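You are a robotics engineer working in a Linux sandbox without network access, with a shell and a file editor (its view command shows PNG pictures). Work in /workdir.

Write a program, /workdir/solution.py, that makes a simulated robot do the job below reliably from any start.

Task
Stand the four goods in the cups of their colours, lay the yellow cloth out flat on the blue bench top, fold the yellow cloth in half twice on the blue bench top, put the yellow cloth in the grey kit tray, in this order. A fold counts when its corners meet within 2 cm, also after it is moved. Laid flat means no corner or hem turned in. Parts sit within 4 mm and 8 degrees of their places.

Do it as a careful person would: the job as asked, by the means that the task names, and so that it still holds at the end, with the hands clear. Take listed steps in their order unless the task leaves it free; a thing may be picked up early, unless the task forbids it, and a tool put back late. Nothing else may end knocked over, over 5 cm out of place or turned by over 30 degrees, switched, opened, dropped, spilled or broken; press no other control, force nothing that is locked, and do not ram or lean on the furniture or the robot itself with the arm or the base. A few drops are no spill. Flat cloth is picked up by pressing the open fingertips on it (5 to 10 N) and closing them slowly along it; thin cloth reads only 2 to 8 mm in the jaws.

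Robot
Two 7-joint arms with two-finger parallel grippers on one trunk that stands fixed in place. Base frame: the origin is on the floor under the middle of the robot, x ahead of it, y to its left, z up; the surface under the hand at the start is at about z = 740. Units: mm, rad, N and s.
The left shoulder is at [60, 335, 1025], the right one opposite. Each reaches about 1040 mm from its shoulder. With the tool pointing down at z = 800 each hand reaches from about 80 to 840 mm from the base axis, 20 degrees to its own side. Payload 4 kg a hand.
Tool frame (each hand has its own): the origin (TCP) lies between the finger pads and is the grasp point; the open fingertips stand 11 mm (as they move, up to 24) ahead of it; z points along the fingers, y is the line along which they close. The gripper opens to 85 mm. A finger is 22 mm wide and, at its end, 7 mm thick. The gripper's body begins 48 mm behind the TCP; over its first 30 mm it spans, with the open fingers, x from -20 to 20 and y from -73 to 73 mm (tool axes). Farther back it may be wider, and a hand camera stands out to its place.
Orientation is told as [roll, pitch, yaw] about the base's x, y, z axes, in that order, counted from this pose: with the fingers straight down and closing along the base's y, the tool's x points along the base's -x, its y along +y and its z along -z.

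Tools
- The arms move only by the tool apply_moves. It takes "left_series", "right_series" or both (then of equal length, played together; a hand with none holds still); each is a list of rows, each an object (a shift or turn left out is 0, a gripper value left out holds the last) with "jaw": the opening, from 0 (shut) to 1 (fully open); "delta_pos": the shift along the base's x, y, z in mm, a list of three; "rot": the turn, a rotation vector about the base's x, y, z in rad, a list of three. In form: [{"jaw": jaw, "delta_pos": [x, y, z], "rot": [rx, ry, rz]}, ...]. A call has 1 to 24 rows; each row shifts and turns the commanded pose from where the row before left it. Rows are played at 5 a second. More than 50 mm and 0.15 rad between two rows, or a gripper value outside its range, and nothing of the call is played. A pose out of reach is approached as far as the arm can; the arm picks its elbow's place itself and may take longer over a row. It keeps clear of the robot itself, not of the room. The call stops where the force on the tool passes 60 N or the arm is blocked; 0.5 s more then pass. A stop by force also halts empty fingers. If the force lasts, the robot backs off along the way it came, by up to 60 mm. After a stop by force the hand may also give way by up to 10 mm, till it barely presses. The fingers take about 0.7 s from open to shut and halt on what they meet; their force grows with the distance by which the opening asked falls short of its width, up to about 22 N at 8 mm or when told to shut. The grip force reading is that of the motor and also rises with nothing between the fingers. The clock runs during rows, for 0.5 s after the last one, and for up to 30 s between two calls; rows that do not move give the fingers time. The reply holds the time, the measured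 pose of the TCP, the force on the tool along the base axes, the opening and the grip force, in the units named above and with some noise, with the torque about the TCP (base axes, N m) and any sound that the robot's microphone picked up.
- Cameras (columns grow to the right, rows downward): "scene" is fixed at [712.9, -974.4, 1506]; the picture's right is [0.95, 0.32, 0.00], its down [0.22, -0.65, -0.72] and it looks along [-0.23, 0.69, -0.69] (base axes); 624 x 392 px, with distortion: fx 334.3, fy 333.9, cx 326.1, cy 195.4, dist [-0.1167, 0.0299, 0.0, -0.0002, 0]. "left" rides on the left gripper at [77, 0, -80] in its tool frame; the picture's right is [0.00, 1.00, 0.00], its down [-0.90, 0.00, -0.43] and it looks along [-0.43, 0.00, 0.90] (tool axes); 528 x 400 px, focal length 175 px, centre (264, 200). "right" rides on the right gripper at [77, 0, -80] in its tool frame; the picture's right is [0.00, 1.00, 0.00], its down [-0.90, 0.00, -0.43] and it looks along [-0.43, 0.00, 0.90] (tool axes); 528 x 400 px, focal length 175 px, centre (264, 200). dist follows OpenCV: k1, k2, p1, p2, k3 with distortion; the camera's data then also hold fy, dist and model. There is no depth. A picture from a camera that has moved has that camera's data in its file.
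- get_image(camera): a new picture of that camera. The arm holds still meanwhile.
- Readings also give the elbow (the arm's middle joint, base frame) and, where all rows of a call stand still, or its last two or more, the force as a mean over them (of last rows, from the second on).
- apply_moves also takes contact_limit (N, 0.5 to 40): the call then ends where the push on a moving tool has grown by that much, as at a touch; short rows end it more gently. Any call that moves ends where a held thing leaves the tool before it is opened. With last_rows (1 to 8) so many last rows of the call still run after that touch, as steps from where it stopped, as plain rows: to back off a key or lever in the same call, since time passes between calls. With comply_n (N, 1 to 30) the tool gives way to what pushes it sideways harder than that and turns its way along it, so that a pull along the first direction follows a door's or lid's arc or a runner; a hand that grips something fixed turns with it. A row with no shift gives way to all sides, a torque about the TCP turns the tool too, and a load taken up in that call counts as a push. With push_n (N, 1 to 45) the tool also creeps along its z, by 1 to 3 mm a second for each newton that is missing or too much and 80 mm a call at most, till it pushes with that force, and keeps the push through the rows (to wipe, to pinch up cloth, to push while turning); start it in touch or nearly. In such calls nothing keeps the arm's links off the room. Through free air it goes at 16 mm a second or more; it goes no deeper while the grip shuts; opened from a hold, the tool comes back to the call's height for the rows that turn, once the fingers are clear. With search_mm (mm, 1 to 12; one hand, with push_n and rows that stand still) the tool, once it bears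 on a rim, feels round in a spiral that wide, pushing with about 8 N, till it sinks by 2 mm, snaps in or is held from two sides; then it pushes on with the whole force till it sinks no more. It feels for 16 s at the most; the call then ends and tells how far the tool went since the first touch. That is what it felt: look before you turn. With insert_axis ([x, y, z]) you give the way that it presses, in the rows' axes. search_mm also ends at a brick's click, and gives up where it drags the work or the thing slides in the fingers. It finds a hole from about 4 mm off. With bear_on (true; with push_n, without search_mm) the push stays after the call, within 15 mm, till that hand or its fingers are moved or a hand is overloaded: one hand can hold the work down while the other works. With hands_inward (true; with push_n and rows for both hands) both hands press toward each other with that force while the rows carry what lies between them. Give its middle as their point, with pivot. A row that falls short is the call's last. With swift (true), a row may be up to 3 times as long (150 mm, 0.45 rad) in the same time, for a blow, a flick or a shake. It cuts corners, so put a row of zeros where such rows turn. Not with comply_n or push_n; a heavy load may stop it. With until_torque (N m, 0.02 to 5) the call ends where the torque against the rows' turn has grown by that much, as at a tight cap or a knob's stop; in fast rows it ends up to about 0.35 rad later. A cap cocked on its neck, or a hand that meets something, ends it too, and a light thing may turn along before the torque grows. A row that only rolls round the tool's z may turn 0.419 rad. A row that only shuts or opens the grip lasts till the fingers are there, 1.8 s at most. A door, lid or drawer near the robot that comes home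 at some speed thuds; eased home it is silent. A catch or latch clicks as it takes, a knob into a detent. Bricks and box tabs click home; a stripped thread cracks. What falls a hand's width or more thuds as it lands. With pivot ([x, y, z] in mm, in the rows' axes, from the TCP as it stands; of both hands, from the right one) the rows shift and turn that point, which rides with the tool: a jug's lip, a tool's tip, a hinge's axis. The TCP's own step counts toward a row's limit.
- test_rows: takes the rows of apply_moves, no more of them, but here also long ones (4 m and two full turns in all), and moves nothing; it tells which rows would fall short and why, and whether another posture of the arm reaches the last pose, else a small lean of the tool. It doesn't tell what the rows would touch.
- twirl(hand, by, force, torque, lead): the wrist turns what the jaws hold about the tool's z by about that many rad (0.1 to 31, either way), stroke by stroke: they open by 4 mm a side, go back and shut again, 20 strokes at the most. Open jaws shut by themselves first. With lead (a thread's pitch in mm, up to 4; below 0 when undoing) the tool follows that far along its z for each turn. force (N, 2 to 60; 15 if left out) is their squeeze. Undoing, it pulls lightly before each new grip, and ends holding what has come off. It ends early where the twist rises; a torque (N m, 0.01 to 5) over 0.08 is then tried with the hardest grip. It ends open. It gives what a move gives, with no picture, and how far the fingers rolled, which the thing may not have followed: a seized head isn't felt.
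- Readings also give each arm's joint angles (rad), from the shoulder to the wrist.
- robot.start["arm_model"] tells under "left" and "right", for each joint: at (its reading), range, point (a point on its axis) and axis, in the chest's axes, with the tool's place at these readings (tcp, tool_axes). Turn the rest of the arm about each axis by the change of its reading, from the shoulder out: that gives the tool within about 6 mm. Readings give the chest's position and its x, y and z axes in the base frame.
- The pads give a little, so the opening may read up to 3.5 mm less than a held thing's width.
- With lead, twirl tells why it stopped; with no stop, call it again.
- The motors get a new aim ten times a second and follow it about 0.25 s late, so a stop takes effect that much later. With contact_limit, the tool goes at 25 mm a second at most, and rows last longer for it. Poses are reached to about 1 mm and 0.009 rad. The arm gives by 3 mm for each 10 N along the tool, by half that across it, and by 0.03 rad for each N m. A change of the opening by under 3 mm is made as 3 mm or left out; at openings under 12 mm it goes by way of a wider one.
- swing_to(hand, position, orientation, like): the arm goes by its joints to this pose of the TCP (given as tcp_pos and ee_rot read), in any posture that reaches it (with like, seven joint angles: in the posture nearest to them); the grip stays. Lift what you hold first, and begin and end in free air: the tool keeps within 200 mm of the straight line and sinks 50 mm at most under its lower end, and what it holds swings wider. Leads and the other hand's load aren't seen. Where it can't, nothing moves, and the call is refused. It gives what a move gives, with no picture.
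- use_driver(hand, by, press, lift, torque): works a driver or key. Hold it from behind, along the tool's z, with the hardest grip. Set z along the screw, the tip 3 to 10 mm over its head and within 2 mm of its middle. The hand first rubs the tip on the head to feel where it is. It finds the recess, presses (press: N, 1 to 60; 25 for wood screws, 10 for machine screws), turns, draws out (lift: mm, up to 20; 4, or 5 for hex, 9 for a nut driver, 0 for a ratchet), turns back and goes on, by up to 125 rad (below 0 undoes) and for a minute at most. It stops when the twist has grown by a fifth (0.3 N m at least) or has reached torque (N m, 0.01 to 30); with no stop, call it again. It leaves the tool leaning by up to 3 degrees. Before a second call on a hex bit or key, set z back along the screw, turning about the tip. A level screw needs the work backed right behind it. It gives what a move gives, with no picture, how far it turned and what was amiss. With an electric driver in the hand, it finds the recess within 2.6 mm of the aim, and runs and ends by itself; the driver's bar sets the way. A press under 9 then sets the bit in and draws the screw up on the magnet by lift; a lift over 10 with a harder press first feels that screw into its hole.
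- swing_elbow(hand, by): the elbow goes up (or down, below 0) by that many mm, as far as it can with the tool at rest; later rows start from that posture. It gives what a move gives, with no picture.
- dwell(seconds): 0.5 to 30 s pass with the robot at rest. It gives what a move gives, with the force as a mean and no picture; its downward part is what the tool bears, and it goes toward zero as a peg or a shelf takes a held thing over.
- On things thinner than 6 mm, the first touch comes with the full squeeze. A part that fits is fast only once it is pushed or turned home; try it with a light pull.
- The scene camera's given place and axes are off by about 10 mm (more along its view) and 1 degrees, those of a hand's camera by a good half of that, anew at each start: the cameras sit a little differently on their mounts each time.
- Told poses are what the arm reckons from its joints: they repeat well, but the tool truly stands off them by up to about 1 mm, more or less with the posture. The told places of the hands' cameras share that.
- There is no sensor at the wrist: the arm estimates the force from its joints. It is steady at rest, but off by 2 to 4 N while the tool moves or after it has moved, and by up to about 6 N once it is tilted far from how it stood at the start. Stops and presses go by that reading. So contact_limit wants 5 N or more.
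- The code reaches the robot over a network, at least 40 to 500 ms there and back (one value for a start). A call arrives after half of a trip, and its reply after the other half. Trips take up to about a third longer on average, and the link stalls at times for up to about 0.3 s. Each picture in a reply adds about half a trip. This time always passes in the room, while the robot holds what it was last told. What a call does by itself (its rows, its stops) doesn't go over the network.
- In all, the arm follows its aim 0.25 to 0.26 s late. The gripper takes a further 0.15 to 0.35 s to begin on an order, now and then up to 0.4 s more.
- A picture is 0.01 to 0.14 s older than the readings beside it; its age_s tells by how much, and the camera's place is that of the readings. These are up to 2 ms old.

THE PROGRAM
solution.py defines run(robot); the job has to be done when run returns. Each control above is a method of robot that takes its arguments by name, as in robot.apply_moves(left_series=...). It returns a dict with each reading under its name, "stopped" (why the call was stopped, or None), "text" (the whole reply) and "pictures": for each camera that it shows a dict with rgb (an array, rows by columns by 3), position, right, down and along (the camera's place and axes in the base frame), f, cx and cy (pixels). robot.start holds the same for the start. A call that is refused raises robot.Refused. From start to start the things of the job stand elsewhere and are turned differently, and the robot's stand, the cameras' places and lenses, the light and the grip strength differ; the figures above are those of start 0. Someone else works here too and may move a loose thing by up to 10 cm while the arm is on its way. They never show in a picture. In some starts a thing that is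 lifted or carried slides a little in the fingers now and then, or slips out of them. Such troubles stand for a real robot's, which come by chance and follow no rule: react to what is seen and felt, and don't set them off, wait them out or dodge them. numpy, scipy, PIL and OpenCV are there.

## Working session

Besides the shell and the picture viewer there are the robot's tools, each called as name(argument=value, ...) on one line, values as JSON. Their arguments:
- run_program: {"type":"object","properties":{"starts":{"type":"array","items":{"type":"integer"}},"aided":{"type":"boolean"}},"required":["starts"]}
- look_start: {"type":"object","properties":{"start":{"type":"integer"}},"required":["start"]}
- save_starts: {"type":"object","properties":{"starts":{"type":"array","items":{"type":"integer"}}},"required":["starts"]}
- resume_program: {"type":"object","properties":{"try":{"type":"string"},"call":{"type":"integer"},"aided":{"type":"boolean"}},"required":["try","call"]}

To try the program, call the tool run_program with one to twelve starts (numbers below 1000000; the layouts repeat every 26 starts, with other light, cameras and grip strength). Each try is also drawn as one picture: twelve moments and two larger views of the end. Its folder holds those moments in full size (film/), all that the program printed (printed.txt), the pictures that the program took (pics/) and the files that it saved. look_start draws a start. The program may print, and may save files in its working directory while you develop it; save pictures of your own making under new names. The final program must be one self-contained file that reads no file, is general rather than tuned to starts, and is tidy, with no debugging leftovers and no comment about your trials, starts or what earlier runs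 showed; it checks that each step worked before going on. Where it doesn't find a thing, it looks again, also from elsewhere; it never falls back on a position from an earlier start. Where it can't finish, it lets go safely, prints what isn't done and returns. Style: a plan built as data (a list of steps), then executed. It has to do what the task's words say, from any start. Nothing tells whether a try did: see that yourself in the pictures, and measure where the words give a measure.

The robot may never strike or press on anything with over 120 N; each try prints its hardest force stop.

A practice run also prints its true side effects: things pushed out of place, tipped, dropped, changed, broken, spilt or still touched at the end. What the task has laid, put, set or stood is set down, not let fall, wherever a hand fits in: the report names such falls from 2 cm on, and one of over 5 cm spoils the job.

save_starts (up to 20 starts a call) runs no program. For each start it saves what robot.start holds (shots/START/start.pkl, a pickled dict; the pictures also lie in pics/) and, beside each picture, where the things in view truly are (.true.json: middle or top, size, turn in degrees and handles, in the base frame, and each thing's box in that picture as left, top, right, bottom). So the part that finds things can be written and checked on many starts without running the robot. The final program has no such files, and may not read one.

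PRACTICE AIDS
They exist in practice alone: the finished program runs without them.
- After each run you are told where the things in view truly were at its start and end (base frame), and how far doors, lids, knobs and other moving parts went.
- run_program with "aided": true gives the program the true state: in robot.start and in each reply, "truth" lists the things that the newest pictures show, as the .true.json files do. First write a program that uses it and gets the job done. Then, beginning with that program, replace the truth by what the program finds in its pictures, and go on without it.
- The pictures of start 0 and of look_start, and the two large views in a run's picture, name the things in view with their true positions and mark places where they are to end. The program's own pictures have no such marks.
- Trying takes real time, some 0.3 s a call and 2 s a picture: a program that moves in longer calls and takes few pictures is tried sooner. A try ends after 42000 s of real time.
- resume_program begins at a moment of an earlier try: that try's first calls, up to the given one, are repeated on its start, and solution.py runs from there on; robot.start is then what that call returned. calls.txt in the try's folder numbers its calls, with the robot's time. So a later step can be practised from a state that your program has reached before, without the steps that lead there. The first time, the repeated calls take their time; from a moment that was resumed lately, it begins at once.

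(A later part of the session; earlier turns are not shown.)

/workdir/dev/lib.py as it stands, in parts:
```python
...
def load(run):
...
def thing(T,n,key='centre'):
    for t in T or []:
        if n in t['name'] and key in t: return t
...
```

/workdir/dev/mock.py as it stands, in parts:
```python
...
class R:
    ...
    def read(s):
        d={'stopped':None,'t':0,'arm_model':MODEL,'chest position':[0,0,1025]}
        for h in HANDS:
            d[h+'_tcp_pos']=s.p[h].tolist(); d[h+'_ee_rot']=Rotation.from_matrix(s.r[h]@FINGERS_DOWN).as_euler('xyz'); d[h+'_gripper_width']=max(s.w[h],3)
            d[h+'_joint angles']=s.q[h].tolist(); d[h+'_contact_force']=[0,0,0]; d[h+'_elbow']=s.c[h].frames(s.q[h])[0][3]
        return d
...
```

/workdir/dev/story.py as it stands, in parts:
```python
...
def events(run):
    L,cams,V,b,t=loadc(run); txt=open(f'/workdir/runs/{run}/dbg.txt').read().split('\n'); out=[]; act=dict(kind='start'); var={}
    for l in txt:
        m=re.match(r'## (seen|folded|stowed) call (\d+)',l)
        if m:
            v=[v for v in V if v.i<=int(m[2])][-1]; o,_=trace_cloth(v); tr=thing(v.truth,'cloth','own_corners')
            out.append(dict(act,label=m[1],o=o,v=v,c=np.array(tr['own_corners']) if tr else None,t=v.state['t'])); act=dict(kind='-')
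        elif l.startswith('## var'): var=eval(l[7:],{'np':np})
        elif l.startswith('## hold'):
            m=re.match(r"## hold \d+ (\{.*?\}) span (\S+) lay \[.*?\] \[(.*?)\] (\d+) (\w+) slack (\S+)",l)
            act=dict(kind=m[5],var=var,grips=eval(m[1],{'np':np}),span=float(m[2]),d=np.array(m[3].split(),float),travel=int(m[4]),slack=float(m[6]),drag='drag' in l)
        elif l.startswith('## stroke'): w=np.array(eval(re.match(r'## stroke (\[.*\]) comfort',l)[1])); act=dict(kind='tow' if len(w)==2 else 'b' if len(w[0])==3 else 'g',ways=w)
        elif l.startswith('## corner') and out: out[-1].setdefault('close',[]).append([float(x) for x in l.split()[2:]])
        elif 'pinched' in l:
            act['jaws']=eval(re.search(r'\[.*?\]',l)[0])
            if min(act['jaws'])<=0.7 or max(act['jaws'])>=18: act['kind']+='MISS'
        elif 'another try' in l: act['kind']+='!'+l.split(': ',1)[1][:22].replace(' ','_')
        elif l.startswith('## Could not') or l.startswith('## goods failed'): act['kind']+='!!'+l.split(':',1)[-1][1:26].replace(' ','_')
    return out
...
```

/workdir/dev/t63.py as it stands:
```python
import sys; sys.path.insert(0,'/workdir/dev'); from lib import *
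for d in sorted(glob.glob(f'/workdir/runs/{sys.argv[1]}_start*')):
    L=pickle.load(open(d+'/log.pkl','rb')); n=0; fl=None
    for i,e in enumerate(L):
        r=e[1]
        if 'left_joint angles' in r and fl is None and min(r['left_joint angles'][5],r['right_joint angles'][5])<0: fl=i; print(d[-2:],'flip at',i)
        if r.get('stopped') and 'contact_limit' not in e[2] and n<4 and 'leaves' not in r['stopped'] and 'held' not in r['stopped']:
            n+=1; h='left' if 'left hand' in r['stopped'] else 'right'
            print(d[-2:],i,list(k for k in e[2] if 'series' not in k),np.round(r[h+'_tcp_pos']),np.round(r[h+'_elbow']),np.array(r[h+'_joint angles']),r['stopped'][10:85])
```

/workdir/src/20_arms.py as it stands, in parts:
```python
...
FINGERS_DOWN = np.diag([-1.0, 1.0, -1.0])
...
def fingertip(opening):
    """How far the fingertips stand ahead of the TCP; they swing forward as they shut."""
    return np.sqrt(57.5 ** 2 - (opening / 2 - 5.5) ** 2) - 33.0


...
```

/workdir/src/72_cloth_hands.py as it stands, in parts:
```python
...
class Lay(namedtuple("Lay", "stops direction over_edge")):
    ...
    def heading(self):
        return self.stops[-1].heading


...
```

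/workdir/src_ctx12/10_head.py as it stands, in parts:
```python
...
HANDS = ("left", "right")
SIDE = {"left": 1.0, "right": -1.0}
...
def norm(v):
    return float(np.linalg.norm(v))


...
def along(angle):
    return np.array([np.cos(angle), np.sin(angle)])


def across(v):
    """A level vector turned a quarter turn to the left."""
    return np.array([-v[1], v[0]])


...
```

run_program(starts=[100,101,102,103,104,105,106,107,108,109,114,116], aided=true)

```text
start 100: the program ran to its end; ended at 1402 s after 530 calls; force stops 0; side effects: none; picture: runs/055_start100/film.png
truly, at the start (base frame, mm): teal spray bottle middle [812.0, -75.0, 794.0], turned -102.0 degrees; orange keyboard brush middle [613.0, 81.0, 779.0], turned 65.0 degrees; red air blower middle [604.0, -71.0, 796.0], turned 44.0 degrees; purple swab tube middle [517.0, 5.0, 786.0], turned -179.0 degrees; yellow cloth middle [572.0, 257.0, 760.0], its own corners [[529.0, 252.0, 741.0], [616.0, 208.0, 741.0], [641.0, 169.0, 781.0], [604.0, 389.0, 743.0]], 26% lying open; blue bench top top [655.0, 45.0, 740.0], turned -90.0 degrees; grey kit tray top [529.0, -245.0, 744.0], turned -90.0 degrees; grey kit tray middle [565.0, -245.0, 755.0], turned -90.0 degrees
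truly, at the end (base frame, mm): teal spray bottle middle [671.0, -166.0, 798.0], turned -83.0 degrees; orange keyboard brush middle [672.0, -217.0, 783.0], turned 39.0 degrees; red air blower middle [672.0, -270.0, 800.0], turned -102.0 degrees; purple swab tube middle [671.0, -326.0, 790.0], turned 133.0 degrees; yellow cloth middle [456.0, 87.0, 747.0], its own corners [[479.0, 154.0, 743.0], [385.0, -94.0, 766.0], [626.0, 38.0, 742.0], [442.0, 286.0, 742.0]], 57% lying open; blue bench top top [655.0, 45.0, 740.0], turned -90.0 degrees; grey kit tray top [529.0, -245.0, 744.0], turned -90.0 degrees; grey kit tray middle [565.0, -245.0, 755.0], turned -90.0 degrees; red scrap tray middle [635.0, -720.0, 754.0], turned -90.0 degrees
CRASH

start 101: the program ran to its end; ended at 1402 s after 638 calls; force stops 0; side effects: ck cloth is still touched; picture: runs/055_start101/film.png
truly, at the start (base frame, mm): teal spray bottle middle [598.0, -187.0, 794.0], turned 101.0 degrees; orange keyboard brush middle [448.0, 2.0, 779.0], turned -44.0 degrees; red air blower middle [463.0, -69.0, 796.0], turned 69.0 degrees; purple swab tube middle [518.0, 19.0, 786.0], turned -38.0 degrees; yellow cloth middle [469.0, 121.0, 763.0], its own corners [[434.0, 86.0, 741.0], [513.0, 37.0, 741.0], [439.0, 61.0, 777.0], [493.0, 231.0, 741.0]], 21% lying open; blue bench top top [505.0, -5.0, 740.0], turned -90.0 degrees; grey kit tray top [379.0, -295.0, 744.0], turned -90.0 degrees; grey kit tray middle [415.0, -295.0, 755.0], turned -90.0 degrees
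truly, at the end (base frame, mm): teal spray bottle middle [521.0, -216.0, 798.0], turned 99.0 degrees; orange keyboard brush middle [522.0, -267.0, 783.0], turned 104.0 degrees; red air blower middle [520.0, -319.0, 800.0], turned 49.0 degrees; purple swab tube middle [520.0, -376.0, 790.0], turned -80.0 degrees; yellow cloth middle [327.0, 8.0, 743.0], its own corners [[255.0, -152.0, 745.0], [256.0, -146.0, 741.0], [254.0, 167.0, 741.0], [255.0, 157.0, 750.0]], 50% lying open; blue bench top top [505.0, -5.0, 740.0], turned -90.0 degrees; grey kit tray top [379.0, -295.0, 744.0], turned -90.0 degrees; grey kit tray middle [415.0, -295.0, 755.0], turned -90.0 degrees; red scrap tray middle [485.0, -770.0, 754.0], turned -90.0 degrees
CRASH

start 102: the program ran to its end; ended at 1401 s after 582 calls; force stops 0; side effects: none; picture: runs/055_start102/film.png
truly, at the start (base frame, mm): teal spray bottle middle [471.0, -70.0, 794.0], turned -177.0 degrees; orange keyboard brush middle [714.0, -108.0, 779.0], turned 0.0 degrees; red air blower middle [630.0, -66.0, 796.0], turned 92.0 degrees; purple swab tube middle [348.0, -77.0, 786.0], turned -4.0 degrees; yellow cloth middle [514.0, 134.0, 763.0], its own corners [[487.0, 98.0, 741.0], [572.0, 66.0, 741.0], [498.0, 63.0, 767.0], [513.0, 243.0, 744.0]], 20% lying open; blue bench top top [505.0, -5.0, 740.0], turned -90.0 degrees; grey kit tray top [379.0, -295.0, 744.0], turned -90.0 degrees; grey kit tray middle [415.0, -295.0, 755.0], turned -90.0 degrees
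truly, at the end (base frame, mm): teal spray bottle middle [522.0, -217.0, 798.0], turned 164.0 degrees; orange keyboard brush middle [521.0, -268.0, 783.0], turned -91.0 degrees; red air blower middle [520.0, -320.0, 800.0], turned 80.0 degrees; purple swab tube middle [520.0, -376.0, 790.0], turned -51.0 degrees; yellow cloth middle [448.0, 89.0, 744.0], its own corners [[290.0, -56.0, 741.0], [299.0, 219.0, 741.0], [596.0, 253.0, 741.0], [584.0, -43.0, 749.0]], 90% lying open; blue bench top top [505.0, -5.0, 740.0], turned -90.0 degrees; grey kit tray top [379.0, -295.0, 744.0], turned -90.0 degrees; grey kit tray middle [415.0, -295.0, 755.0], turned -90.0 degrees; red scrap tray middle [485.0, -770.0, 754.0], turned -90.0 degrees
CRASH

start 103: the program ran to its end; ended at 1404 s after 556 calls; force stops 0; side effects: none; picture: runs/055_start103/film.png
truly, at the start (base frame, mm): teal spray bottle middle [426.0, -55.0, 794.0], turned -140.0 degrees; orange keyboard brush middle [329.0, -99.0, 779.0], turned 132.0 degrees; red air blower middle [557.0, -50.0, 796.0], turned -161.0 degrees; purple swab tube middle [594.0, -117.0, 786.0], turned -71.0 degrees; yellow cloth middle [474.0, 126.0, 760.0], its own corners [[427.0, 109.0, 741.0], [503.0, 40.0, 741.0], [518.0, 88.0, 787.0], [533.0, 276.0, 743.0]], 26% lying open; blue bench top top [505.0, -5.0, 740.0], turned -90.0 degrees; grey kit tray top [379.0, -295.0, 744.0], turned -90.0 degrees; grey kit tray middle [415.0, -295.0, 755.0], turned -90.0 degrees
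truly, at the end (base frame, mm): teal spray bottle middle [522.0, -216.0, 798.0], turned -163.0 degrees; orange keyboard brush middle [521.0, -267.0, 783.0], turned 98.0 degrees; red air blower middle [521.0, -321.0, 800.0], turned 171.0 degrees; purple swab tube middle [522.0, -377.0, 790.0], turned -133.0 degrees; yellow cloth middle [553.0, 89.0, 742.0], its own corners [[709.0, -72.0, 741.0], [395.0, -64.0, 741.0], [396.0, 243.0, 741.0], [698.0, 229.0, 759.0]], 98% lying open; blue bench top top [505.0, -5.0, 740.0], turned -90.0 degrees; grey kit tray top [379.0, -295.0, 744.0], turned -90.0 degrees; grey kit tray middle [415.0, -295.0, 755.0], turned -90.0 degrees; red scrap tray middle [485.0, -770.0, 754.0], turned -90.0 degrees
CRASH

start 104: the program ran to its end; ended at 1403 s after 599 calls; force stops 0; side effects: ck cloth is still touched; picture: runs/055_start104/film.png
truly, at the start (base frame, mm): teal spray bottle middle [541.0, -56.0, 794.0], turned -56.0 degrees; orange keyboard brush middle [745.0, -133.0, 779.0], turned 116.0 degrees; red air blower middle [387.0, -106.0, 796.0], turned -158.0 degrees; purple swab tube middle [469.0, -104.0, 786.0], turned 141.0 degrees; yellow cloth middle [554.0, 109.0, 761.0], its own corners [[528.0, 75.0, 741.0], [626.0, 55.0, 741.0], [534.0, 49.0, 741.0], [510.0, 249.0, 741.0]], 24% lying open; blue bench top top [555.0, -55.0, 740.0], turned -90.0 degrees; grey kit tray top [429.0, -345.0, 744.0], turned -90.0 degrees; grey kit tray middle [465.0, -345.0, 755.0], turned -90.0 degrees
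truly, at the end (base frame, mm): teal spray bottle middle [571.0, -266.0, 798.0], turned -78.0 degrees; orange keyboard brush middle [571.0, -317.0, 783.0], turned -28.0 degrees; red air blower middle [571.0, -370.0, 800.0], turned 2.0 degrees; purple swab tube middle [570.0, -426.0, 790.0], turned 146.0 degrees; yellow cloth middle [445.0, -215.0, 963.0], its own corners [[388.0, -235.0, 768.0], [479.0, -250.0, 901.0], [456.0, -230.0, 1184.0], [492.0, -266.0, 903.0]], 9% lying open; blue bench top top [555.0, -55.0, 740.0], turned -90.0 degrees; grey kit tray top [429.0, -345.0, 744.0], turned -90.0 degrees; grey kit tray middle [465.0, -345.0, 755.0], turned -90.0 degrees; red scrap tray middle [535.0, -820.0, 754.0], turned -90.0 degrees
CRASH

start 105: the program ran to its end; ended at 1402 s after 514 calls; force stops 0; side effects: ck cloth is still touched; picture: runs/055_start105/film.png
truly, at the start (base frame, mm): teal spray bottle middle [861.0, -117.0, 794.0], turned 150.0 degrees; orange keyboard brush middle [639.0, -76.0, 779.0], turned 112.0 degrees; red air blower middle [539.0, -30.0, 796.0], turned -55.0 degrees; purple swab tube middle [643.0, -129.0, 786.0], turned 140.0 degrees; yellow cloth middle [659.0, 122.0, 765.0], its own corners [[613.0, 96.0, 741.0], [697.0, 53.0, 741.0], [611.0, 76.0, 775.0], [702.0, 255.0, 743.0]], 23% lying open; blue bench top top [705.0, -5.0, 740.0], turned -90.0 degrees; grey kit tray top [579.0, -295.0, 744.0], turned -90.0 degrees; grey kit tray middle [615.0, -295.0, 755.0], turned -90.0 degrees
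truly, at the end (base frame, mm): teal spray bottle middle [722.0, -216.0, 798.0], turned 24.0 degrees; orange keyboard brush middle [722.0, -267.0, 783.0], turned 106.0 degrees; red air blower middle [721.0, -319.0, 800.0], turned -74.0 degrees; purple swab tube middle [721.0, -377.0, 790.0], turned 116.0 degrees; yellow cloth middle [672.0, 42.0, 743.0], its own corners [[826.0, 184.0, 741.0], [530.0, 164.0, 741.0], [541.0, -114.0, 741.0], [831.0, -107.0, 746.0]], 87% lying open; blue bench top top [705.0, -5.0, 740.0], turned -90.0 degrees; grey kit tray top [579.0, -295.0, 744.0], turned -90.0 degrees; grey kit tray middle [615.0, -295.0, 755.0], turned -90.0 degrees
CRASH

start 106: the program ran to its end; ended at 1401 s after 609 calls; force stops 0; side effects: none; picture: runs/055_start106/film.png
truly, at the start (base frame, mm): teal spray bottle middle [706.0, -3.0, 794.0], turned -160.0 degrees; orange keyboard brush middle [465.0, -101.0, 779.0], turned 68.0 degrees; red air blower middle [715.0, -242.0, 796.0], turned 25.0 degrees; purple swab tube middle [556.0, -35.0, 786.0], turned 19.0 degrees; yellow cloth middle [611.0, 158.0, 766.0], its own corners [[584.0, 125.0, 741.0], [682.0, 102.0, 741.0], [579.0, 91.0, 774.0], [604.0, 272.0, 742.0]], 19% lying open; blue bench top top [605.0, -5.0, 740.0], turned -90.0 degrees; grey kit tray top [479.0, -295.0, 744.0], turned -90.0 degrees; grey kit tray middle [515.0, -295.0, 755.0], turned -90.0 degrees
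truly, at the end (base frame, mm): teal spray bottle middle [622.0, -216.0, 798.0], turned 25.0 degrees; orange keyboard brush middle [622.0, -267.0, 783.0], turned 45.0 degrees; red air blower middle [622.0, -320.0, 800.0], turned -146.0 degrees; purple swab tube middle [621.0, -376.0, 790.0], turned -22.0 degrees; yellow cloth middle [475.0, 64.0, 742.0], its own corners [[633.0, 214.0, 745.0], [330.0, 212.0, 758.0], [319.0, -92.0, 745.0], [631.0, -91.0, 741.0]], 97% lying open; blue bench top top [605.0, -5.0, 740.0], turned -90.0 degrees; grey kit tray top [479.0, -295.0, 744.0], turned -90.0 degrees; grey kit tray middle [515.0, -295.0, 755.0], turned -90.0 degrees; red scrap tray middle [585.0, -770.0, 754.0], turned -90.0 degrees
CRASH

start 107: the program ran to its end; ended at 1402 s after 720 calls; force stops 0; side effects: none; picture: runs/055_start107/film.png
truly, at the start (base frame, mm): teal spray bottle middle [714.0, -79.0, 794.0], turned 163.0 degrees; orange keyboard brush middle [592.0, -41.0, 779.0], turned 65.0 degrees; red air blower middle [823.0, -162.0, 796.0], turned 114.0 degrees; purple swab tube middle [428.0, -155.0, 786.0], turned -10.0 degrees; yellow cloth middle [603.0, 101.0, 760.0], its own corners [[558.0, 76.0, 741.0], [634.0, 20.0, 741.0], [564.0, 50.0, 765.0], [645.0, 255.0, 742.0]], 24% lying open; blue bench top top [655.0, -55.0, 740.0], turned -90.0 degrees; grey kit tray top [529.0, -345.0, 744.0], turned -90.0 degrees; grey kit tray middle [565.0, -345.0, 755.0], turned -90.0 degrees
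truly, at the end (base frame, mm): teal spray bottle middle [671.0, -266.0, 798.0], turned -10.0 degrees; orange keyboard brush middle [672.0, -317.0, 783.0], turned 37.0 degrees; red air blower middle [672.0, -370.0, 800.0], turned 9.0 degrees; purple swab tube middle [672.0, -426.0, 790.0], turned -45.0 degrees; yellow cloth middle [638.0, 5.0, 743.0], its own corners [[493.0, 153.0, 741.0], [680.0, 154.0, 757.0], [660.0, -143.0, 743.0], [512.0, -156.0, 754.0]], 75% lying open; blue bench top top [655.0, -55.0, 740.0], turned -90.0 degrees; grey kit tray top [529.0, -345.0, 744.0], turned -90.0 degrees; grey kit tray middle [565.0, -345.0, 755.0], turned -90.0 degrees
CRASH

start 108: the program ran to its end; ended at 1401 s after 609 calls; force stops 0; side effects: ck cloth is still touched; picture: runs/055_start108/film.png
truly, at the start (base frame, mm): teal spray bottle middle [599.0, -152.0, 794.0], turned 38.0 degrees; orange keyboard brush middle [658.0, -190.0, 779.0], turned -27.0 degrees; red air blower middle [806.0, -264.0, 796.0], turned 120.0 degrees; purple swab tube middle [409.0, -172.0, 786.0], turned -106.0 degrees; yellow cloth middle [564.0, 165.0, 763.0], its own corners [[519.0, 130.0, 741.0], [600.0, 76.0, 741.0], [526.0, 100.0, 776.0], [579.0, 299.0, 742.0]], 22% lying open; blue bench top top [655.0, -55.0, 740.0], turned -90.0 degrees; grey kit tray top [529.0, -345.0, 744.0], turned -90.0 degrees; grey kit tray middle [565.0, -345.0, 755.0], turned -90.0 degrees
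truly, at the end (base frame, mm): teal spray bottle middle [671.0, -266.0, 798.0], turned 28.0 degrees; orange keyboard brush middle [672.0, -317.0, 783.0], turned -37.0 degrees; red air blower middle [671.0, -369.0, 800.0], turned 50.0 degrees; purple swab tube middle [671.0, -427.0, 790.0], turned -138.0 degrees; yellow cloth middle [435.0, 0.0, 767.0], its own corners [[496.0, 135.0, 742.0], [455.0, -109.0, 757.0], [472.0, -141.0, 770.0], [420.0, 96.0, 741.0]], 25% lying open; blue bench top top [655.0, -55.0, 740.0], turned -90.0 degrees; grey kit tray top [529.0, -345.0, 744.0], turned -90.0 degrees; grey kit tray middle [565.0, -345.0, 755.0], turned -90.0 degrees
CRASH

start 109: the program ran to its end; ended at 1401 s after 674 calls; force stops 0; side effects: none; picture: runs/055_start109/film.png
truly, at the start (base frame, mm): teal spray bottle middle [696.0, -45.0, 794.0], turned -1.0 degrees; orange keyboard brush middle [619.0, -188.0, 779.0], turned 175.0 degrees; red air blower middle [736.0, -174.0, 796.0], turned -34.0 degrees; purple swab tube middle [586.0, -87.0, 786.0], turned 108.0 degrees; yellow cloth middle [653.0, 75.0, 765.0], its own corners [[601.0, 59.0, 741.0], [674.0, 0.0, 741.0], [605.0, -6.0, 758.0], [733.0, 206.0, 743.0]], 20% lying open; blue bench top top [705.0, -55.0, 740.0], turned -90.0 degrees; grey kit tray top [579.0, -345.0, 744.0], turned -90.0 degrees; grey kit tray middle [615.0, -345.0, 755.0], turned -90.0 degrees
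truly, at the end (base frame, mm): teal spray bottle middle [721.0, -266.0, 798.0], turned 26.0 degrees; orange keyboard brush middle [722.0, -316.0, 783.0], turned 162.0 degrees; red air blower middle [722.0, -369.0, 800.0], turned -40.0 degrees; purple swab tube middle [722.0, -427.0, 790.0], turned 74.0 degrees; yellow cloth middle [619.0, 70.0, 741.0], its own corners [[750.0, 208.0, 747.0], [486.0, 245.0, 745.0], [448.0, -67.0, 744.0], [707.0, -98.0, 747.0]], 92% lying open; blue bench top top [705.0, -55.0, 740.0], turned -90.0 degrees; grey kit tray top [579.0, -345.0, 744.0], turned -90.0 degrees
CRASH

start 114: the program ran to its end; ended at 1402 s after 508 calls; force stops 0; side effects: ck cloth is still touched; picture: runs/055_start114/film.png
truly, at the start (base frame, mm): teal spray bottle middle [559.0, -45.0, 794.0], turned -119.0 degrees; orange keyboard brush middle [581.0, -260.0, 779.0], turned -64.0 degrees; red air blower middle [701.0, -128.0, 796.0], turned -79.0 degrees; purple swab tube middle [526.0, -177.0, 786.0], turned 121.0 degrees; yellow cloth middle [436.0, 216.0, 761.0], its own corners [[386.0, 187.0, 741.0], [467.0, 135.0, 741.0], [378.0, 168.0, 741.0], [481.0, 339.0, 741.0]], 22% lying open; blue bench top top [505.0, -5.0, 740.0], turned -90.0 degrees; grey kit tray top [362.0, -72.0, 744.0], turned -174.0 degrees; grey kit tray middle [366.0, -108.0, 755.0], turned -174.0 degrees
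truly, at the end (base frame, mm): teal spray bottle middle [455.0, -205.0, 798.0], turned -85.0 degrees; orange keyboard brush middle [407.0, -210.0, 783.0], turned -48.0 degrees; red air blower middle [352.0, -215.0, 800.0], turned 6.0 degrees; purple swab tube middle [297.0, -222.0, 790.0], turned 36.0 degrees; yellow cloth middle [196.0, 151.0, 742.0], its own corners [[237.0, 173.0, 749.0], [213.0, 232.0, 668.0], [197.0, 239.0, 668.0], [200.0, 235.0, 705.0]], 8% lying open; blue bench top top [505.0, -5.0, 740.0], turned -90.0 degrees; grey kit tray top [362.0, -72.0, 744.0], turned -174.0 degrees; grey kit tray middle [366.0, -108.0, 755.0], turned -174.0 degrees
CRASH

start 116: the program ran to its end; ended at 1401 s after 627 calls; force stops 0; side effects: ck cloth is still touched; picture: runs/055_start116/film.png
truly, at the start (base frame, mm): teal spray bottle middle [655.0, 109.0, 794.0], turned -40.0 degrees; orange keyboard brush middle [593.0, -32.0, 779.0], turned 96.0 degrees; red air blower middle [764.0, -57.0, 796.0], turned 41.0 degrees; purple swab tube middle [395.0, -7.0, 786.0], turned 70.0 degrees; yellow cloth middle [595.0, 271.0, 760.0], its own corners [[552.0, 288.0, 741.0], [593.0, 195.0, 741.0], [553.0, 233.0, 779.0], [686.0, 379.0, 744.0]], 22% lying open; blue bench top top [605.0, 95.0, 740.0], turned -90.0 degrees; grey kit tray top [479.0, -195.0, 744.0], turned -90.0 degrees; grey kit tray middle [515.0, -195.0, 755.0], turned -90.0 degrees
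truly, at the end (base frame, mm): teal spray bottle middle [621.0, -116.0, 798.0], turned 145.0 degrees; orange keyboard brush middle [621.0, -166.0, 783.0], turned 84.0 degrees; red air blower middle [621.0, -219.0, 800.0], turned -130.0 degrees; purple swab tube middle [622.0, -276.0, 790.0], turned 21.0 degrees; yellow cloth middle [502.0, 185.0, 743.0], its own corners [[389.0, 231.0, 749.0], [619.0, 22.0, 746.0], [685.0, 276.0, 743.0], [384.0, 349.0, 743.0]], 75% lying open; blue bench top top [605.0, 95.0, 740.0], turned -90.0 degrees; grey kit tray top [479.0, -195.0, 744.0], turned -90.0 degrees
CRASH
```

```bash
cd /workdir && sed -i "s/k={'turn':'U','tip':'T','length':'L','edge':'E','tow':'w','start':'S'}.get(k,k)/k={'turn':'U','tip':'T','length':'L','edge':'D' if e.get('drag') else 'E','tow':'w','start':'S'}.get(k,k)/; s/slack=float(m\[6\]))/slack=float(m[6]),drag='drag' in l)/" dev/story.py && python3 dev/story.py 055 | sed 's/!!again//g'; python3 dev/t63.py 055 | cut -c1-200
```

```text
14 flip at 508Traceback (most recent call last):
  File "/workdir/dev/story.py", line 24, in <module>
    E=events(os.path.basename(d)); s=''
  File "/workdir/dev/story.py", line 17, in events
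    act['jaws']=eval(re.search(r'\[.*?\]',l)[0])
                ~~~~^^^^^^^^^^^^^^^^^^^^^^^^^^^^
  File "<string>", line 1
    [[591, 104, 743]
    ^
SyntaxError: '[' was never closed
```

```bash
cd /workdir && sed -i "s/elif 'pinched' in l:/elif l.startswith('    pinched'):/" dev/story.py && python3 dev/story.py 055 | sed 's/!!again//g'
```

```text
start100 t218-1363  S27 T37 L42 E53 T33 L51 E87 w96 w98 g98 b98 g98{2,-2,3} U76 E95 w99{1,2,1,3} foldMISS!!the_fingers_missed_the_cl92 w<442>100{-1,2,2,3} F[5,6] F[30] S[40] -.28 T29 T45 L57 E93{3,-1} g96 b96 g97{-5} U74 E95 w<437>99{3,3,-3,4} F[12,59] F[30] S[52] -.28 T36 L56 E76
start101 t172-1397  start!it_slid_in_the_fingers21 T44 L45 E68 E70 E87 w92 w<426>98{4,1,2,2} F[7,12] F[50] S[48] -!!the_folds_have_shifted.28 T21 T19 T22 T33 L49 E68 E66 E80 E78 T32 T43 L50 E51 L48 E46 T33 T34 length!stopped_in_row_4_(righ26 T34 L51 E86 w93 w96 w98{10} g98{10} b98{10} g98{10,1,10} g98{3,1} U77 E85 w92 w98{2,-2,9} g97{7} b<429>98{5,3} F[7,13]
start102 t147-1377  S21 T28 L31 E42 T29 L35 E41 L63 E90 w97 w97{4,-2,6} g<437>98{4,2} F[3,8] F[28] S[25] -.27 T44 L57 E83 w93 w92 w97 w98{2,2,-2} g99 b99{8} g99{8} U76 E98 w99{3,4,4,6} g<431>99{5} F[6,12] F[29] S[36] -.28 T21 T32 T27 T33 T40 lengthMISS41 L41 E85 w97{2,11} g98{11} b98{11} g98{11,-1,5} U73
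start103 t160-1384  S27 T42 L59 E70 E94 w99{2,-0,2,9} g<444>100{2} F[2,7] F[19] S[19] -.27 T32 T33 L24 edgeMISS24 E33 T37 T43 L40 E40 L43 T25 T25 T44 L42 E46 L45 E83 D92 w96 w98{3,-2} g97 b98{16} g98{14,2} U76 E94 w98{1} g99 b99 g99{11,1,2} U76 E96 w98{1,0,15} g98{15} b99{15}
start104 t253-1384  start!stopped_in_row_21_(rig23 T45 L51 E97 g99{10} b99{9} g99{9,-0,0,3} U76 edgeMISS75 E96 w99{5,6} g99{2,9} g99{6} b<431>100{4,1} F[6,14] F[26] S[15] -.27 T19 T28 T46 lengthMISS45 L33 E80 w90 w90 w91 w91 D95 w98{5} g98{5,4,1,-1} foldMISS!!the_fingers_missed_the_cl96 w<441>99{4,4,1,-0} F[7,7] F[83] -!!the_fold_is_uneven.27 T23 T45 L48 E56 E58 T32
start105 t248-1386  S24 T33 L42 E46 T35 L48 E78 edgeMISS77 E66 E74 T45 T45 lengthMISS45 L44 E83 E91 w98 g99{6} b<439>99{4,3,1,4} F[4,7] F[59] S[53] -!!the_folds_have_shifted.29 T32 L41 E68 T49 L56 E74 L46 E71 T40 T32 L49 E79 w84 E82 w86
start106 t205-1398  start!stopped_in_row_3_(righ20 T32 L39 E56 L49 E88 w<434>98{3,2,-3,2} F[2,8] F[20] S[35] -.27 T22 T41 L49 E82 w85 D95 w97 w<441>99{3,0,1,1} F[6,11] F[31] S[29] -.27 T21 T37 L39 E40 L43 E74 w74 E91 w97{0,1,-1} g97 b97{6} g97{11} U75 E96 w98{-1,1,1} g98 b98{11} g98{11} U76 E94 w97{1,1,2,11} g98{10} b98
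start107 t280-1357  start!stopped_in_row_3_(righ24 T41 L62 E83 L54 E80 T46 L54 E77 w80 D76 w80 E94 w98{2,4,2,11} g99{10} b99{11} g99{10} U78 E95 w100{10} g100{10} b100{10} g100{10,4,2,-1} U76 E97 w99{1,3,2,10} g99{9} b99{9} g99{9} U77 E92 w99{3} g99{10} b99{9} g100{10,2,11} g100{11} b100{6} g100{6} U75 edgeMISS74 E93 w97 w99{3,11} g99{11} b99{6} g99{6,2,4} U78 E95 w98{8} g99{9} b99{8} g99{7,1,3,2}
start108 t214-1391  start!stopped_in_row_12_(rig22 T29 L33 E54 L48 E63 E89 w91 w90 w98 g98 b100{4,9} g100{9} b100{9} g100{10,6} g100{4,2} U78 E96 w100{9} g<440>100{3,2,0,4} F[6,13] F[29] S[30] -.28 T20 T15 T17 T36 L32 E29 L31 E34 T41 T38 L48 E78 E92 w95 w<435>98{3,1,2,2} F[4,7] F[74] -!!the_fold_is_uneven.28 T25 T34 L28
start109 t195-1395  start!stopped_in_row_5_(righ20 T38 L61 E83 L58 E86 E87 w90 w90 w94 w96{4,6} g96{4,-0,1} w97 w97 w99{1} g99 b99 g99{1,4} E89 w90 w92{1,2,10} g92{10} b91{11} g91{11,1} U69 E89 w92 w92 w92{2,3,2,1} w92 w92 w92 w91{1,3,1,2} E89 w91 w91 w91 w91 D88 w90 w90 w91 w91 edgeMISS88 w91 w91 w91 w91 E86 w90 w90 w91 w91 D87 w90 w91 w91{3,1,3,3} w91
start114 t299-1350  start!it_slid_in_the_fingers!stopped_in_row_3_(righ22 T33 L49 E49 L48 E46 T47 L52 E59 E91 w99{6} g<435>99{3,3,3,1} F[4,11] F[23] S[24] -.26 T30 L31 T30 L30 E22 L22 E27 T40 T37 L50 E89 D91 w97 w<439>98{2,3,0,0} F[18,35]
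start116 t175-1387  S23 T34 L60 E83 w39 L43 E60 E79 w84 D72 E93 w98{2,8} g97{7} b<424>98{5,4,3} F[8,12] F[71] -!!the_fold_is_uneven.27 T25 T17 T32 L61 E85 w98{5,7} g97 b96{4} g<424>98{3,3} F[7,8] F[110] -!!the_fold_is_uneven.27 T32 L49 E50 L40 E85 w94 w99{2,2,-1} g<435>99{4} F[9,16] F[33] S[36] -.28 T24 T37 L28 E39 L45 E73 w75
```

```bash
cd /workdir && cat > dev/t64.py <<'E'
# fold 2 by drag: corner positions relative to the open-side hand, hanging and laid
import sys,re; sys.path.insert(0,'/workdir/dev'); from lib import *
def folds2(pat):
  for d in sorted(glob.glob(f'/workdir/runs/{pat}')):
    run=os.path.basename(d); txt=open(d+'/dbg.txt').read().split('\n'); L=None; var={}
    for k,l in enumerate(txt):
        if l.startswith('## var'): var=eval(l[7:],{'np':np})
        m=re.match(r"## hold (\d+) (\{.*?\}) span (\S+) .* fold slack",l)
        if m and float(m[3])<200:
            L=L or pickle.load(open(d+'/log.pkl','rb')); ev={}; H=[]
            for l2 in txt[k+1:k+45]:
                m2=re.match(r'## (hanging|folded) call (\d+) (\[\[.*?\]\])',l2)
                if m2: H.append((int(m2[2]),np.array(eval(m2[3]),float)))
                if l2.startswith('    pinched'): ev['jaws']=l2[12:]
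                if m2 and m2[1]=='folded': break
            if len(H)==3: yield run,int(m[1]),eval(m[2],{'np':np}),var,ev,H,L
def tip(r,h):
    R=Rotation.from_euler('xyz',r[h+'_ee_rot']).as_matrix()@FINGERS_DOWN; return np.array(r[h+'_tcp_pos'])+R[:,2]*fingertip(r[h+'_gripper_width'])
def corners(L,i):
    for e in L[i::-1]:
        t=thing(e[1].get('truth'),'cloth','own_corners')
        if t: return np.array(t['own_corners'])
if __name__=='__main__':
  for run,i,grips,var,ev,H,L in folds2(sys.argv[1]+'_start*'):
    c0=corners(L,i); g={h:np.array(v[:2]) for h,v in grips.items()}; oh=min(HANDS,key=lambda h:norm(c0[:,:2].mean(0)-g[h]))
    hd=heading(g['left']-g['right']); fwd=-across(along(hd)); side=(c0[:,:2]-g[oh])@fwd
    order=sorted(range(4),key=lambda k:(side[k]<0,c0[k,2]*(1 if side[k]<0 else -1)))  # bottom outer, bottom inner, top inner, top outer
    s=f"{run[-3:]} #{i} p{var.get('push2',0):.0f} {oh[0]} {ev['jaws']:24s} pre {np.abs((c0[:,:2]-g[oh])@fwd)[order].round().astype(int)}"
    for n,(j,c) in enumerate(H[:2]):
        t=tip(L[j][1],oh); rel=c[order]-t
        s+=f" | {'hang' if n==0 else 'laid'} {(-rel[:,2 if n==0 else 0]).round().astype(int)} y{(rel[:,1]*SIDE[oh]).round().astype(int)} w{L[j][1]['left_gripper_width']},{L[j][1]['right_gripper_width']}"
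    print(s,'%.0f'%max(norm(a-b) for a,b in itertools.combinations(H[2][1],2)))
E
python3 dev/t64.py 055; python3 dev/t64.py 053; grep -h "needs another try: stopped" runs/055_start*/dbg.txt | cut -c1-200
```

```text
100 #305 p14 l [6.7, 4.5] [742, 745]    pre [156 157 150 145] | hang [132 144 137 112] y[ 9 11 22 34] w3.8,4.5 | laid [125 135 133 112] y[15 15 27 34] w4.5,4.8 30
100 #457 p20 l [3.8, 6.1] [742, 745]    pre [106 156 150 139] | hang [132 138 126 109] y[ 4 23 24 23] w3.5,3.8 | laid [129 134 125 108] y[17 21 33 38] w3.5,4.5 30
101 #238 p14 l [4.0, 4.8] [742, 745]    pre [158 152 154 145] | hang [139 153 131 110] y[15 -8 30 36] w4.0,4.0 | laid [135 150 131 113] y[17 -1 29 33] w4.0,4.0 50
102 #228 p14 l [4.4, 3.2] [741, 745]    pre [152 159 150 152] | hang [126 142 126 126] y[17 14 24 33] w4.4,3.2 | laid [123 138 129 130] y[ 9  2 27 29] w4.4,3.2 28
102 #416 p20 l [7.6, 4.0] [742, 744]    pre [158 153 151 144] | hang [139 137 125 111] y[16  4 27 24] w3.6,3.6 | laid [131 131 127 109] y[24 19 35 36] w3.6,3.6 29
103 #192 p20 l [10.5, 3.1] [742, 745]   pre [157 160 153 152] | hang [130 148 131 128] y[21 17 25 26] w10.5,3.1 | laid [125 143 131 131] y[25 16 26 26] w10.5,3.1 19
104 #323 p14 l [7.1, 3.6] [742, 745]    pre [151 164 147 153] | hang [127 144 144 129] y[15  6 -5 13] w4.8,3.6 | laid [122 139 144 132] y[28 18 14 24] w3.6,3.6 26
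104 #525 p20 l [9.7, 4.3] [742, 745]    pre [153 160 150 149] | hang [134 169 161 131] y[ -9 -46 -23  15] w8.8,4.1 | laid [137 170 161 131] y[ 12 -54 -17  22] w8.8,4.1 83
105 #335 p14 l [6.7, 3.9] [743, 744]    pre [157 153 151 147] | hang [137 160 135 107] y[ 13 -15  18  31] w3.1,3.6 | laid [129 154 127 106] y[23 -1 30 35] w3.1,3.6 59
106 #225 p20 l [4.1, 3.6] [742, 745]    pre [159 162 150 151] | hang [128 146 146 125] y[17 14  9 27] w4.1,3.6 | laid [125 141 143 129] y[25 19 19 29] w4.1,3.6 20
106 #356 p14 l [4.1, 10.0] [742, 745]   pre [157 158 150 150] | hang [126 156 131 123] y[21  3 23 33] w3.6,10.0 | laid [124 150 130 128] y[28 12 31 35] w4.1,9.5 31
108 #368 p14 l [9.0, 4.3] [742, 744]    pre [155 159 154 145] | hang [144 135 136 118] y[11 19 24 28] w3.5,3.5 | laid [135 126 128 112] y[24 30 37 38] w3.9,3.9 29
108 #564 p20 l [6.6, 6.6] [742, 744]    pre [147 153 141 144] | hang [140 162 112 113] y[  0 -14  39  38] w3.9,5.9 | laid [134 159 112 110] y[ 5 -9 45 47] w3.9,5.9 74
114 #305 p14 l [8.7, 4.5] [742, 745]    pre [159 155 155 146] | hang [143 145 148 127] y[17 14 19 31] w8.4,3.9 | laid [142 145 146 129] y[15 11 20 29] w8.4,4.5 23
116 #292 p14 l [9.2, 4.0] [742, 745]    pre [157 160 155 145] | hang [136 167 165 129] y[ 15 -47 -39  16] w7.7,4.0 | laid [136 169 168 127] y[ 18 -38 -38  19] w7.7,4.0 71
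116 #410 p14 l [9.7, 7.3] [742, 744]    pre [159 155 143 150] | hang [141 166 127 182] y[  8 -34  15 -98] w9.2,5.9 | laid [140 153 126 180] y[ 14 -19  11 -81] w9.2,5.9 110
116 #515 p14 l [5.3, 7.9] [742, 745]    pre [146 163 147 154] | hang [122 157 130 125] y[18  4 23 32] w4.4,7.9 | laid [123 151 129 130] y[20  6 26 30] w4.4,7.9 33
t94 #28 p0 l [3.6, 3.2] [742, 745]    pre [159 160 152 147] | hang [125 131 132 122] y[24 29 27 32] w3.6,3.2 | laid [120 126 128 122] y[19 20 29 33] w3.6,3.2 16
## The cloth needs another try: stopped in row 4 (right hand): the held thing left the tool; the commanded pose is now the measured one.
## The keyboard brush needs another try: stopped in row 21 (right hand): the held thing left the tool; the commanded pose is now the measured one.
## The swab tube needs another try: stopped in row 3 (right hand): the held thing left the tool; the commanded pose is now the measured one.
## The air blower needs another try: stopped in row 3 (right hand): the held thing left the tool; the commanded pose is now the measured one.
## The air blower needs another try: stopped in row 12 (right hand): the held thing left the tool; the commanded pose is now the measured one.
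## The air blower needs another try: stopped in row 5 (right hand): the held thing left the tool; the commanded pose is now the measured one.
## The swab tube needs another try: stopped in row 3 (right hand): the held thing left the tool; the commanded pose is now the measured one.
```

```bash
cd /workdir; cat > dev/t65.py <<'E'
# fold 2: how far each layer was drawn in by the pinch, and its hanging length
import sys,re; sys.path.insert(0,'/workdir/dev'); from t64 import *
for pat in sys.argv[1:]:
  for d in sorted(glob.glob(f'/workdir/runs/{pat}_start*')):
    run=os.path.basename(d); txt=open(d+'/dbg.txt').read().split('\n'); L=None; var={}
    for k,l in enumerate(txt):
        if l.startswith('## var'): var=eval(l[7:],{'np':np})
        m=re.match(r"## hold (\d+) (\{.*?\}) span (\S+) .* fold slack",l)
        if not(m and float(m[3])<200): continue
        L=L or pickle.load(open(d+'/log.pkl','rb')); i=int(m[1]); grips=eval(m[2],{'np':np})
        P=[j for j in range(i,min(i+14,len(L))) if 'push_n' in L[j][2]]
        if len(P)<2: continue
        j=P[-1]; n=next((n for n in range(j+1,min(j+12,len(L))) if L[n][0]=='apply_moves' and L[n][1]['left_tcp_pos'][2]>890),None)
        if not n: continue
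        c0,c1,c2=corners(L,i),corners(L,j),corners(L,n); g={h:np.array(v[:2]) for h,v in grips.items()}; oh=min(HANDS,key=lambda h:norm(c0[:,:2].mean(0)-g[h]))
        hd=heading(g['left']-g['right']); fwd=-across(along(hd)); side=(c0[:,:2]-g[oh])@fwd
        order=sorted(range(4),key=lambda k:(side[k]<0,c0[k,2]*(1 if side[k]<0 else -1)))
        drawn=(((c0-c1)[:,:2]@fwd)*np.sign(side))[order]; t1=tip(L[j][1],oh); t2=tip(L[n][1],oh)
        rest=np.abs((c1[:,:2]-t1[:2])@fwd)[order]; hang=(t2[2]-c2[:,2])[order]; out=((c0[:,:2]-g[oh])@along(hd)*SIDE[oh])[order]
        I=lambda x:' '.join('%3.0f'%v for v in x)
        print(f"{run[:3]}.{run[9:]:3s} #{i:3d} p{L[j][2]['push_n']:.0f} w{grips[oh][3]:.0f} {oh[0]} jaw {L[j][1][oh+'_gripper_width']:4.1f}>{L[n][1][oh+'_gripper_width']:4.1f} inset{I(out)} drawn {I(drawn)} slip {I(hang-rest)}")
E
python3 dev/t65.py 055 052 048
```

```text
055.100 #305 p14 w58 l jaw  6.7> 3.8 inset 22  22  23  25 drawn  15  15  19  27 slip  -8   3   5  -6
055.100 #457 p20 w58 l jaw  3.8> 3.5 inset-10  19  19  23 drawn  13  11  28  31 slip  43  -4   2  -1
055.101 #238 p14 w58 l jaw  4.0> 4.0 inset 20  21  24  26 drawn  18  12  23  28 slip  -2  11   2  -5
055.102 #228 p14 w58 l jaw  4.4> 4.4 inset 19  18  28  27 drawn  21  17  23  24 slip  -3   2  -3  -4
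055.102 #416 p20 w58 l jaw  7.6> 3.6 inset 20  18  26  24 drawn  15  14  24  27 slip  -3  -1  -3  -6
055.103 #192 p20 w58 l jaw 10.5>10.5 inset 22  21  21  21 drawn  20  18  24  25 slip  -6   7   1  -0
055.104 #323 p14 w58 l jaw  7.1> 4.8 inset 17  17  25  23 drawn  14  13  19  30 slip  -5  -2  12   2
055.104 #525 p20 w58 l jaw  9.7> 8.8 inset 21  21  20  19 drawn  14  11  27  28 slip  -2  23  36   8
055.105 #335 p14 w58 l jaw  6.7> 3.1 inset 17  21  23  21 drawn  14   6  19  28 slip  -6  13   4 -12
055.106 #225 p20 w58 l jaw  4.1> 4.1 inset 16  16  25  26 drawn  20  12  20  28 slip  -4   2  10  -4
055.106 #356 p14 w58 l jaw  4.1> 3.6 inset 24  18  23  26 drawn  24  10  18  23 slip  -5   9  -1  -6
055.108 #368 p14 w58 l jaw  9.0> 3.5 inset 24  20  22  24 drawn  17  16  24  25 slip   7  -6   5  -3
055.108 #564 p20 w58 l jaw  6.6> 3.9 inset 24  24  34  32 drawn   4   0  28  28 slip  -1  11  -3  -6
055.114 #305 p14 w58 l jaw  8.7> 8.4 inset 19  19  23  28 drawn  15  11  19  23 slip  -0   3  10   2
055.114 #500 p20 w58 l jaw  3.6> 3.6 inset-11  22  21  20 drawn  18  22  26  30 slip  -1  -8  -7 -13
055.116 #292 p14 w58 l jaw  9.2> 7.7 inset 17  17  24  22 drawn  14  13  19  25 slip  -2  25  24   4
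055.116 #410 p14 w58 l jaw  9.7> 9.2 inset 21  16  22  18 drawn  13  11  22  21 slip  -3  23   4  51
055.116 #515 p14 w58 l jaw  5.3> 4.4 inset 19  18  19  20 drawn  21  13  20  24 slip  -2   8   2  -5
052.90  #275 p20 w58 r jaw  4.4> 4.0 inset 19  13  12  26 drawn  18  16  36  39 slip -11 -16  -7  -3
052.90  #451 p20 w58 r jaw  3.6> 3.6 inset 21  21  19  15 drawn  25  23  31  31 slip -19 -10  -3  -3
052.90  #614 p20 w58 r jaw  7.2> 4.4 inset 22  18  20   5 drawn  22  21  26  27 slip  -8  -7  -7   2
052.91  #521 p20 w58 r jaw  4.8> 4.4 inset 24  23  19  10 drawn  19  12  32  32 slip  -5  -2   1  -0
052.91  #692 p20 w58 r jaw  6.8> 3.6 inset 22  24  20  24 drawn  16  23  27  29 slip   2  -2  -1  -7
052.92  #257 p20 w58 r jaw  4.0> 4.0 inset 22  18  22  23 drawn  25  25  32  33 slip -12  -3   1   1
052.92  #408 p20 w58 r jaw  5.9> 4.0 inset 19  18  18  25 drawn  21  18  30  31 slip  -6  -3  -2  -4
052.92  #582 p20 w58 r jaw  6.3> 3.6 inset 25  21  21  14 drawn  23  13  29  29 slip  -3   0  -6  -5
052.93  #265 p20 w58 r jaw  9.1> 7.6 inset 25  22  17  21 drawn  19  13  26  26 slip  -3   2   9  -1
052.93  #434 p20 w58 r jaw  4.6> 4.2 inset 25  23  23  24 drawn  20  20  25  32 slip  -6  -2  -7  -3
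052.93  #599 p20 w58 r jaw  4.2> 4.2 inset  7  28  11  20 drawn  26  26  25  30 slip  -2  -2   3  -1
052.94  #198 p20 w58 l jaw  4.0> 4.0 inset 18  21  20  22 drawn  25  23  32  31 slip  -6  -2  10  -2
052.95  #854 p20 w58 r jaw  4.1> 3.5 inset 20  19  23  -6 drawn  27  29  33  25 slip  -2   5  -4  -1
052.96  #420 p20 w58 l jaw 10.8> 4.0 inset 20  19  22  20 drawn  22  22  26  28 slip  -9  -3  -9  -8
052.96  #667 p20 w58 l jaw  3.6> 3.6 inset  4  21  20  22 drawn  24  17  20  29 slip  -8  -2   5  -0
052.97  #181 p20 w58 r jaw  4.8> 4.4 inset 27  24  21  23 drawn  22  22  33  33 slip  -1   1   3   1
052.97  #313 p20 w58 r jaw  4.0> 3.6 inset 23  22  11  20 drawn  32  30  30  31 slip   3  -3   2  -1
052.98  #613 p20 w58 r jaw  4.5> 3.6 inset 21  17  18  14 drawn  25  14  30  22 slip  -2  -0  -2   3
052.99  #195 p20 w58 r jaw  3.9> 3.9 inset 23  20  17  22 drawn  21  21  30  33 slip  -6   0  -5  -4
048.76  #194 p20 w38 l jaw  4.8> 4.8 inset 21  20  13  21 drawn  13  11  16  18 slip   3   3   1  -6
048.77  #222 p20 w38 l jaw  3.1> 2.8 inset 19  15  16  19 drawn  15  15  16  18 slip -11   0   4  -3
048.78  #171 p20 w58 l jaw 11.6>10.4 inset 19  17  18  26 drawn  24  23  26  25 slip  -3   1   1  -6
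048.78  #331 p20 w38 l jaw  3.6> 2.9 inset 21  12  14  23 drawn  13  12  17  20 slip  -1   4  -6  -2
048.79  #336 p20 w38 r jaw  4.0> 3.6 inset 26  24  21  26 drawn  10  10  19  20 slip  -2   1  -3   0
048.81  #212 p20 w38 r jaw  4.7> 2.9 inset 22  19  17  23 drawn  12  12  20  22 slip  -5  -0  -0  -2
048.82  #376 p20 w58 r jaw 10.7> 3.5 inset 22  20  23  19 drawn  21  19  27  27 slip -10  -9  -3  -1
048.84  #260 p20 w58 l jaw  3.9> 3.9 inset 17  14  15  21 drawn  25  24  33  33 slip  -0   1   1  -2
048.85  #351 p20 w58 r jaw  4.9> 3.8 inset 24  22  19  21 drawn  21  22  30  30 slip  -5  -4  -2 -11
048.86  #181 p20 w38 r jaw  6.9> 4.3 inset 24  25  20  23 drawn  11  10  17  17 slip   2   3   3  -1
048.86  #360 p20 w58 r jaw  4.3> 3.6 inset 27  23  13  19 drawn  20  16  31  32 slip  -5   2   3  -1
048.87  #237 p20 w58 l jaw  6.1> 4.8 inset  8  24  22  24 drawn  24  24  27  27 slip   2  -4  -9 -15
048.87  #384 p20 w38 l jaw  8.3> 3.2 inset 20  13  20  16 drawn   9   7  23  20 slip -11  -3  -4  -6
```

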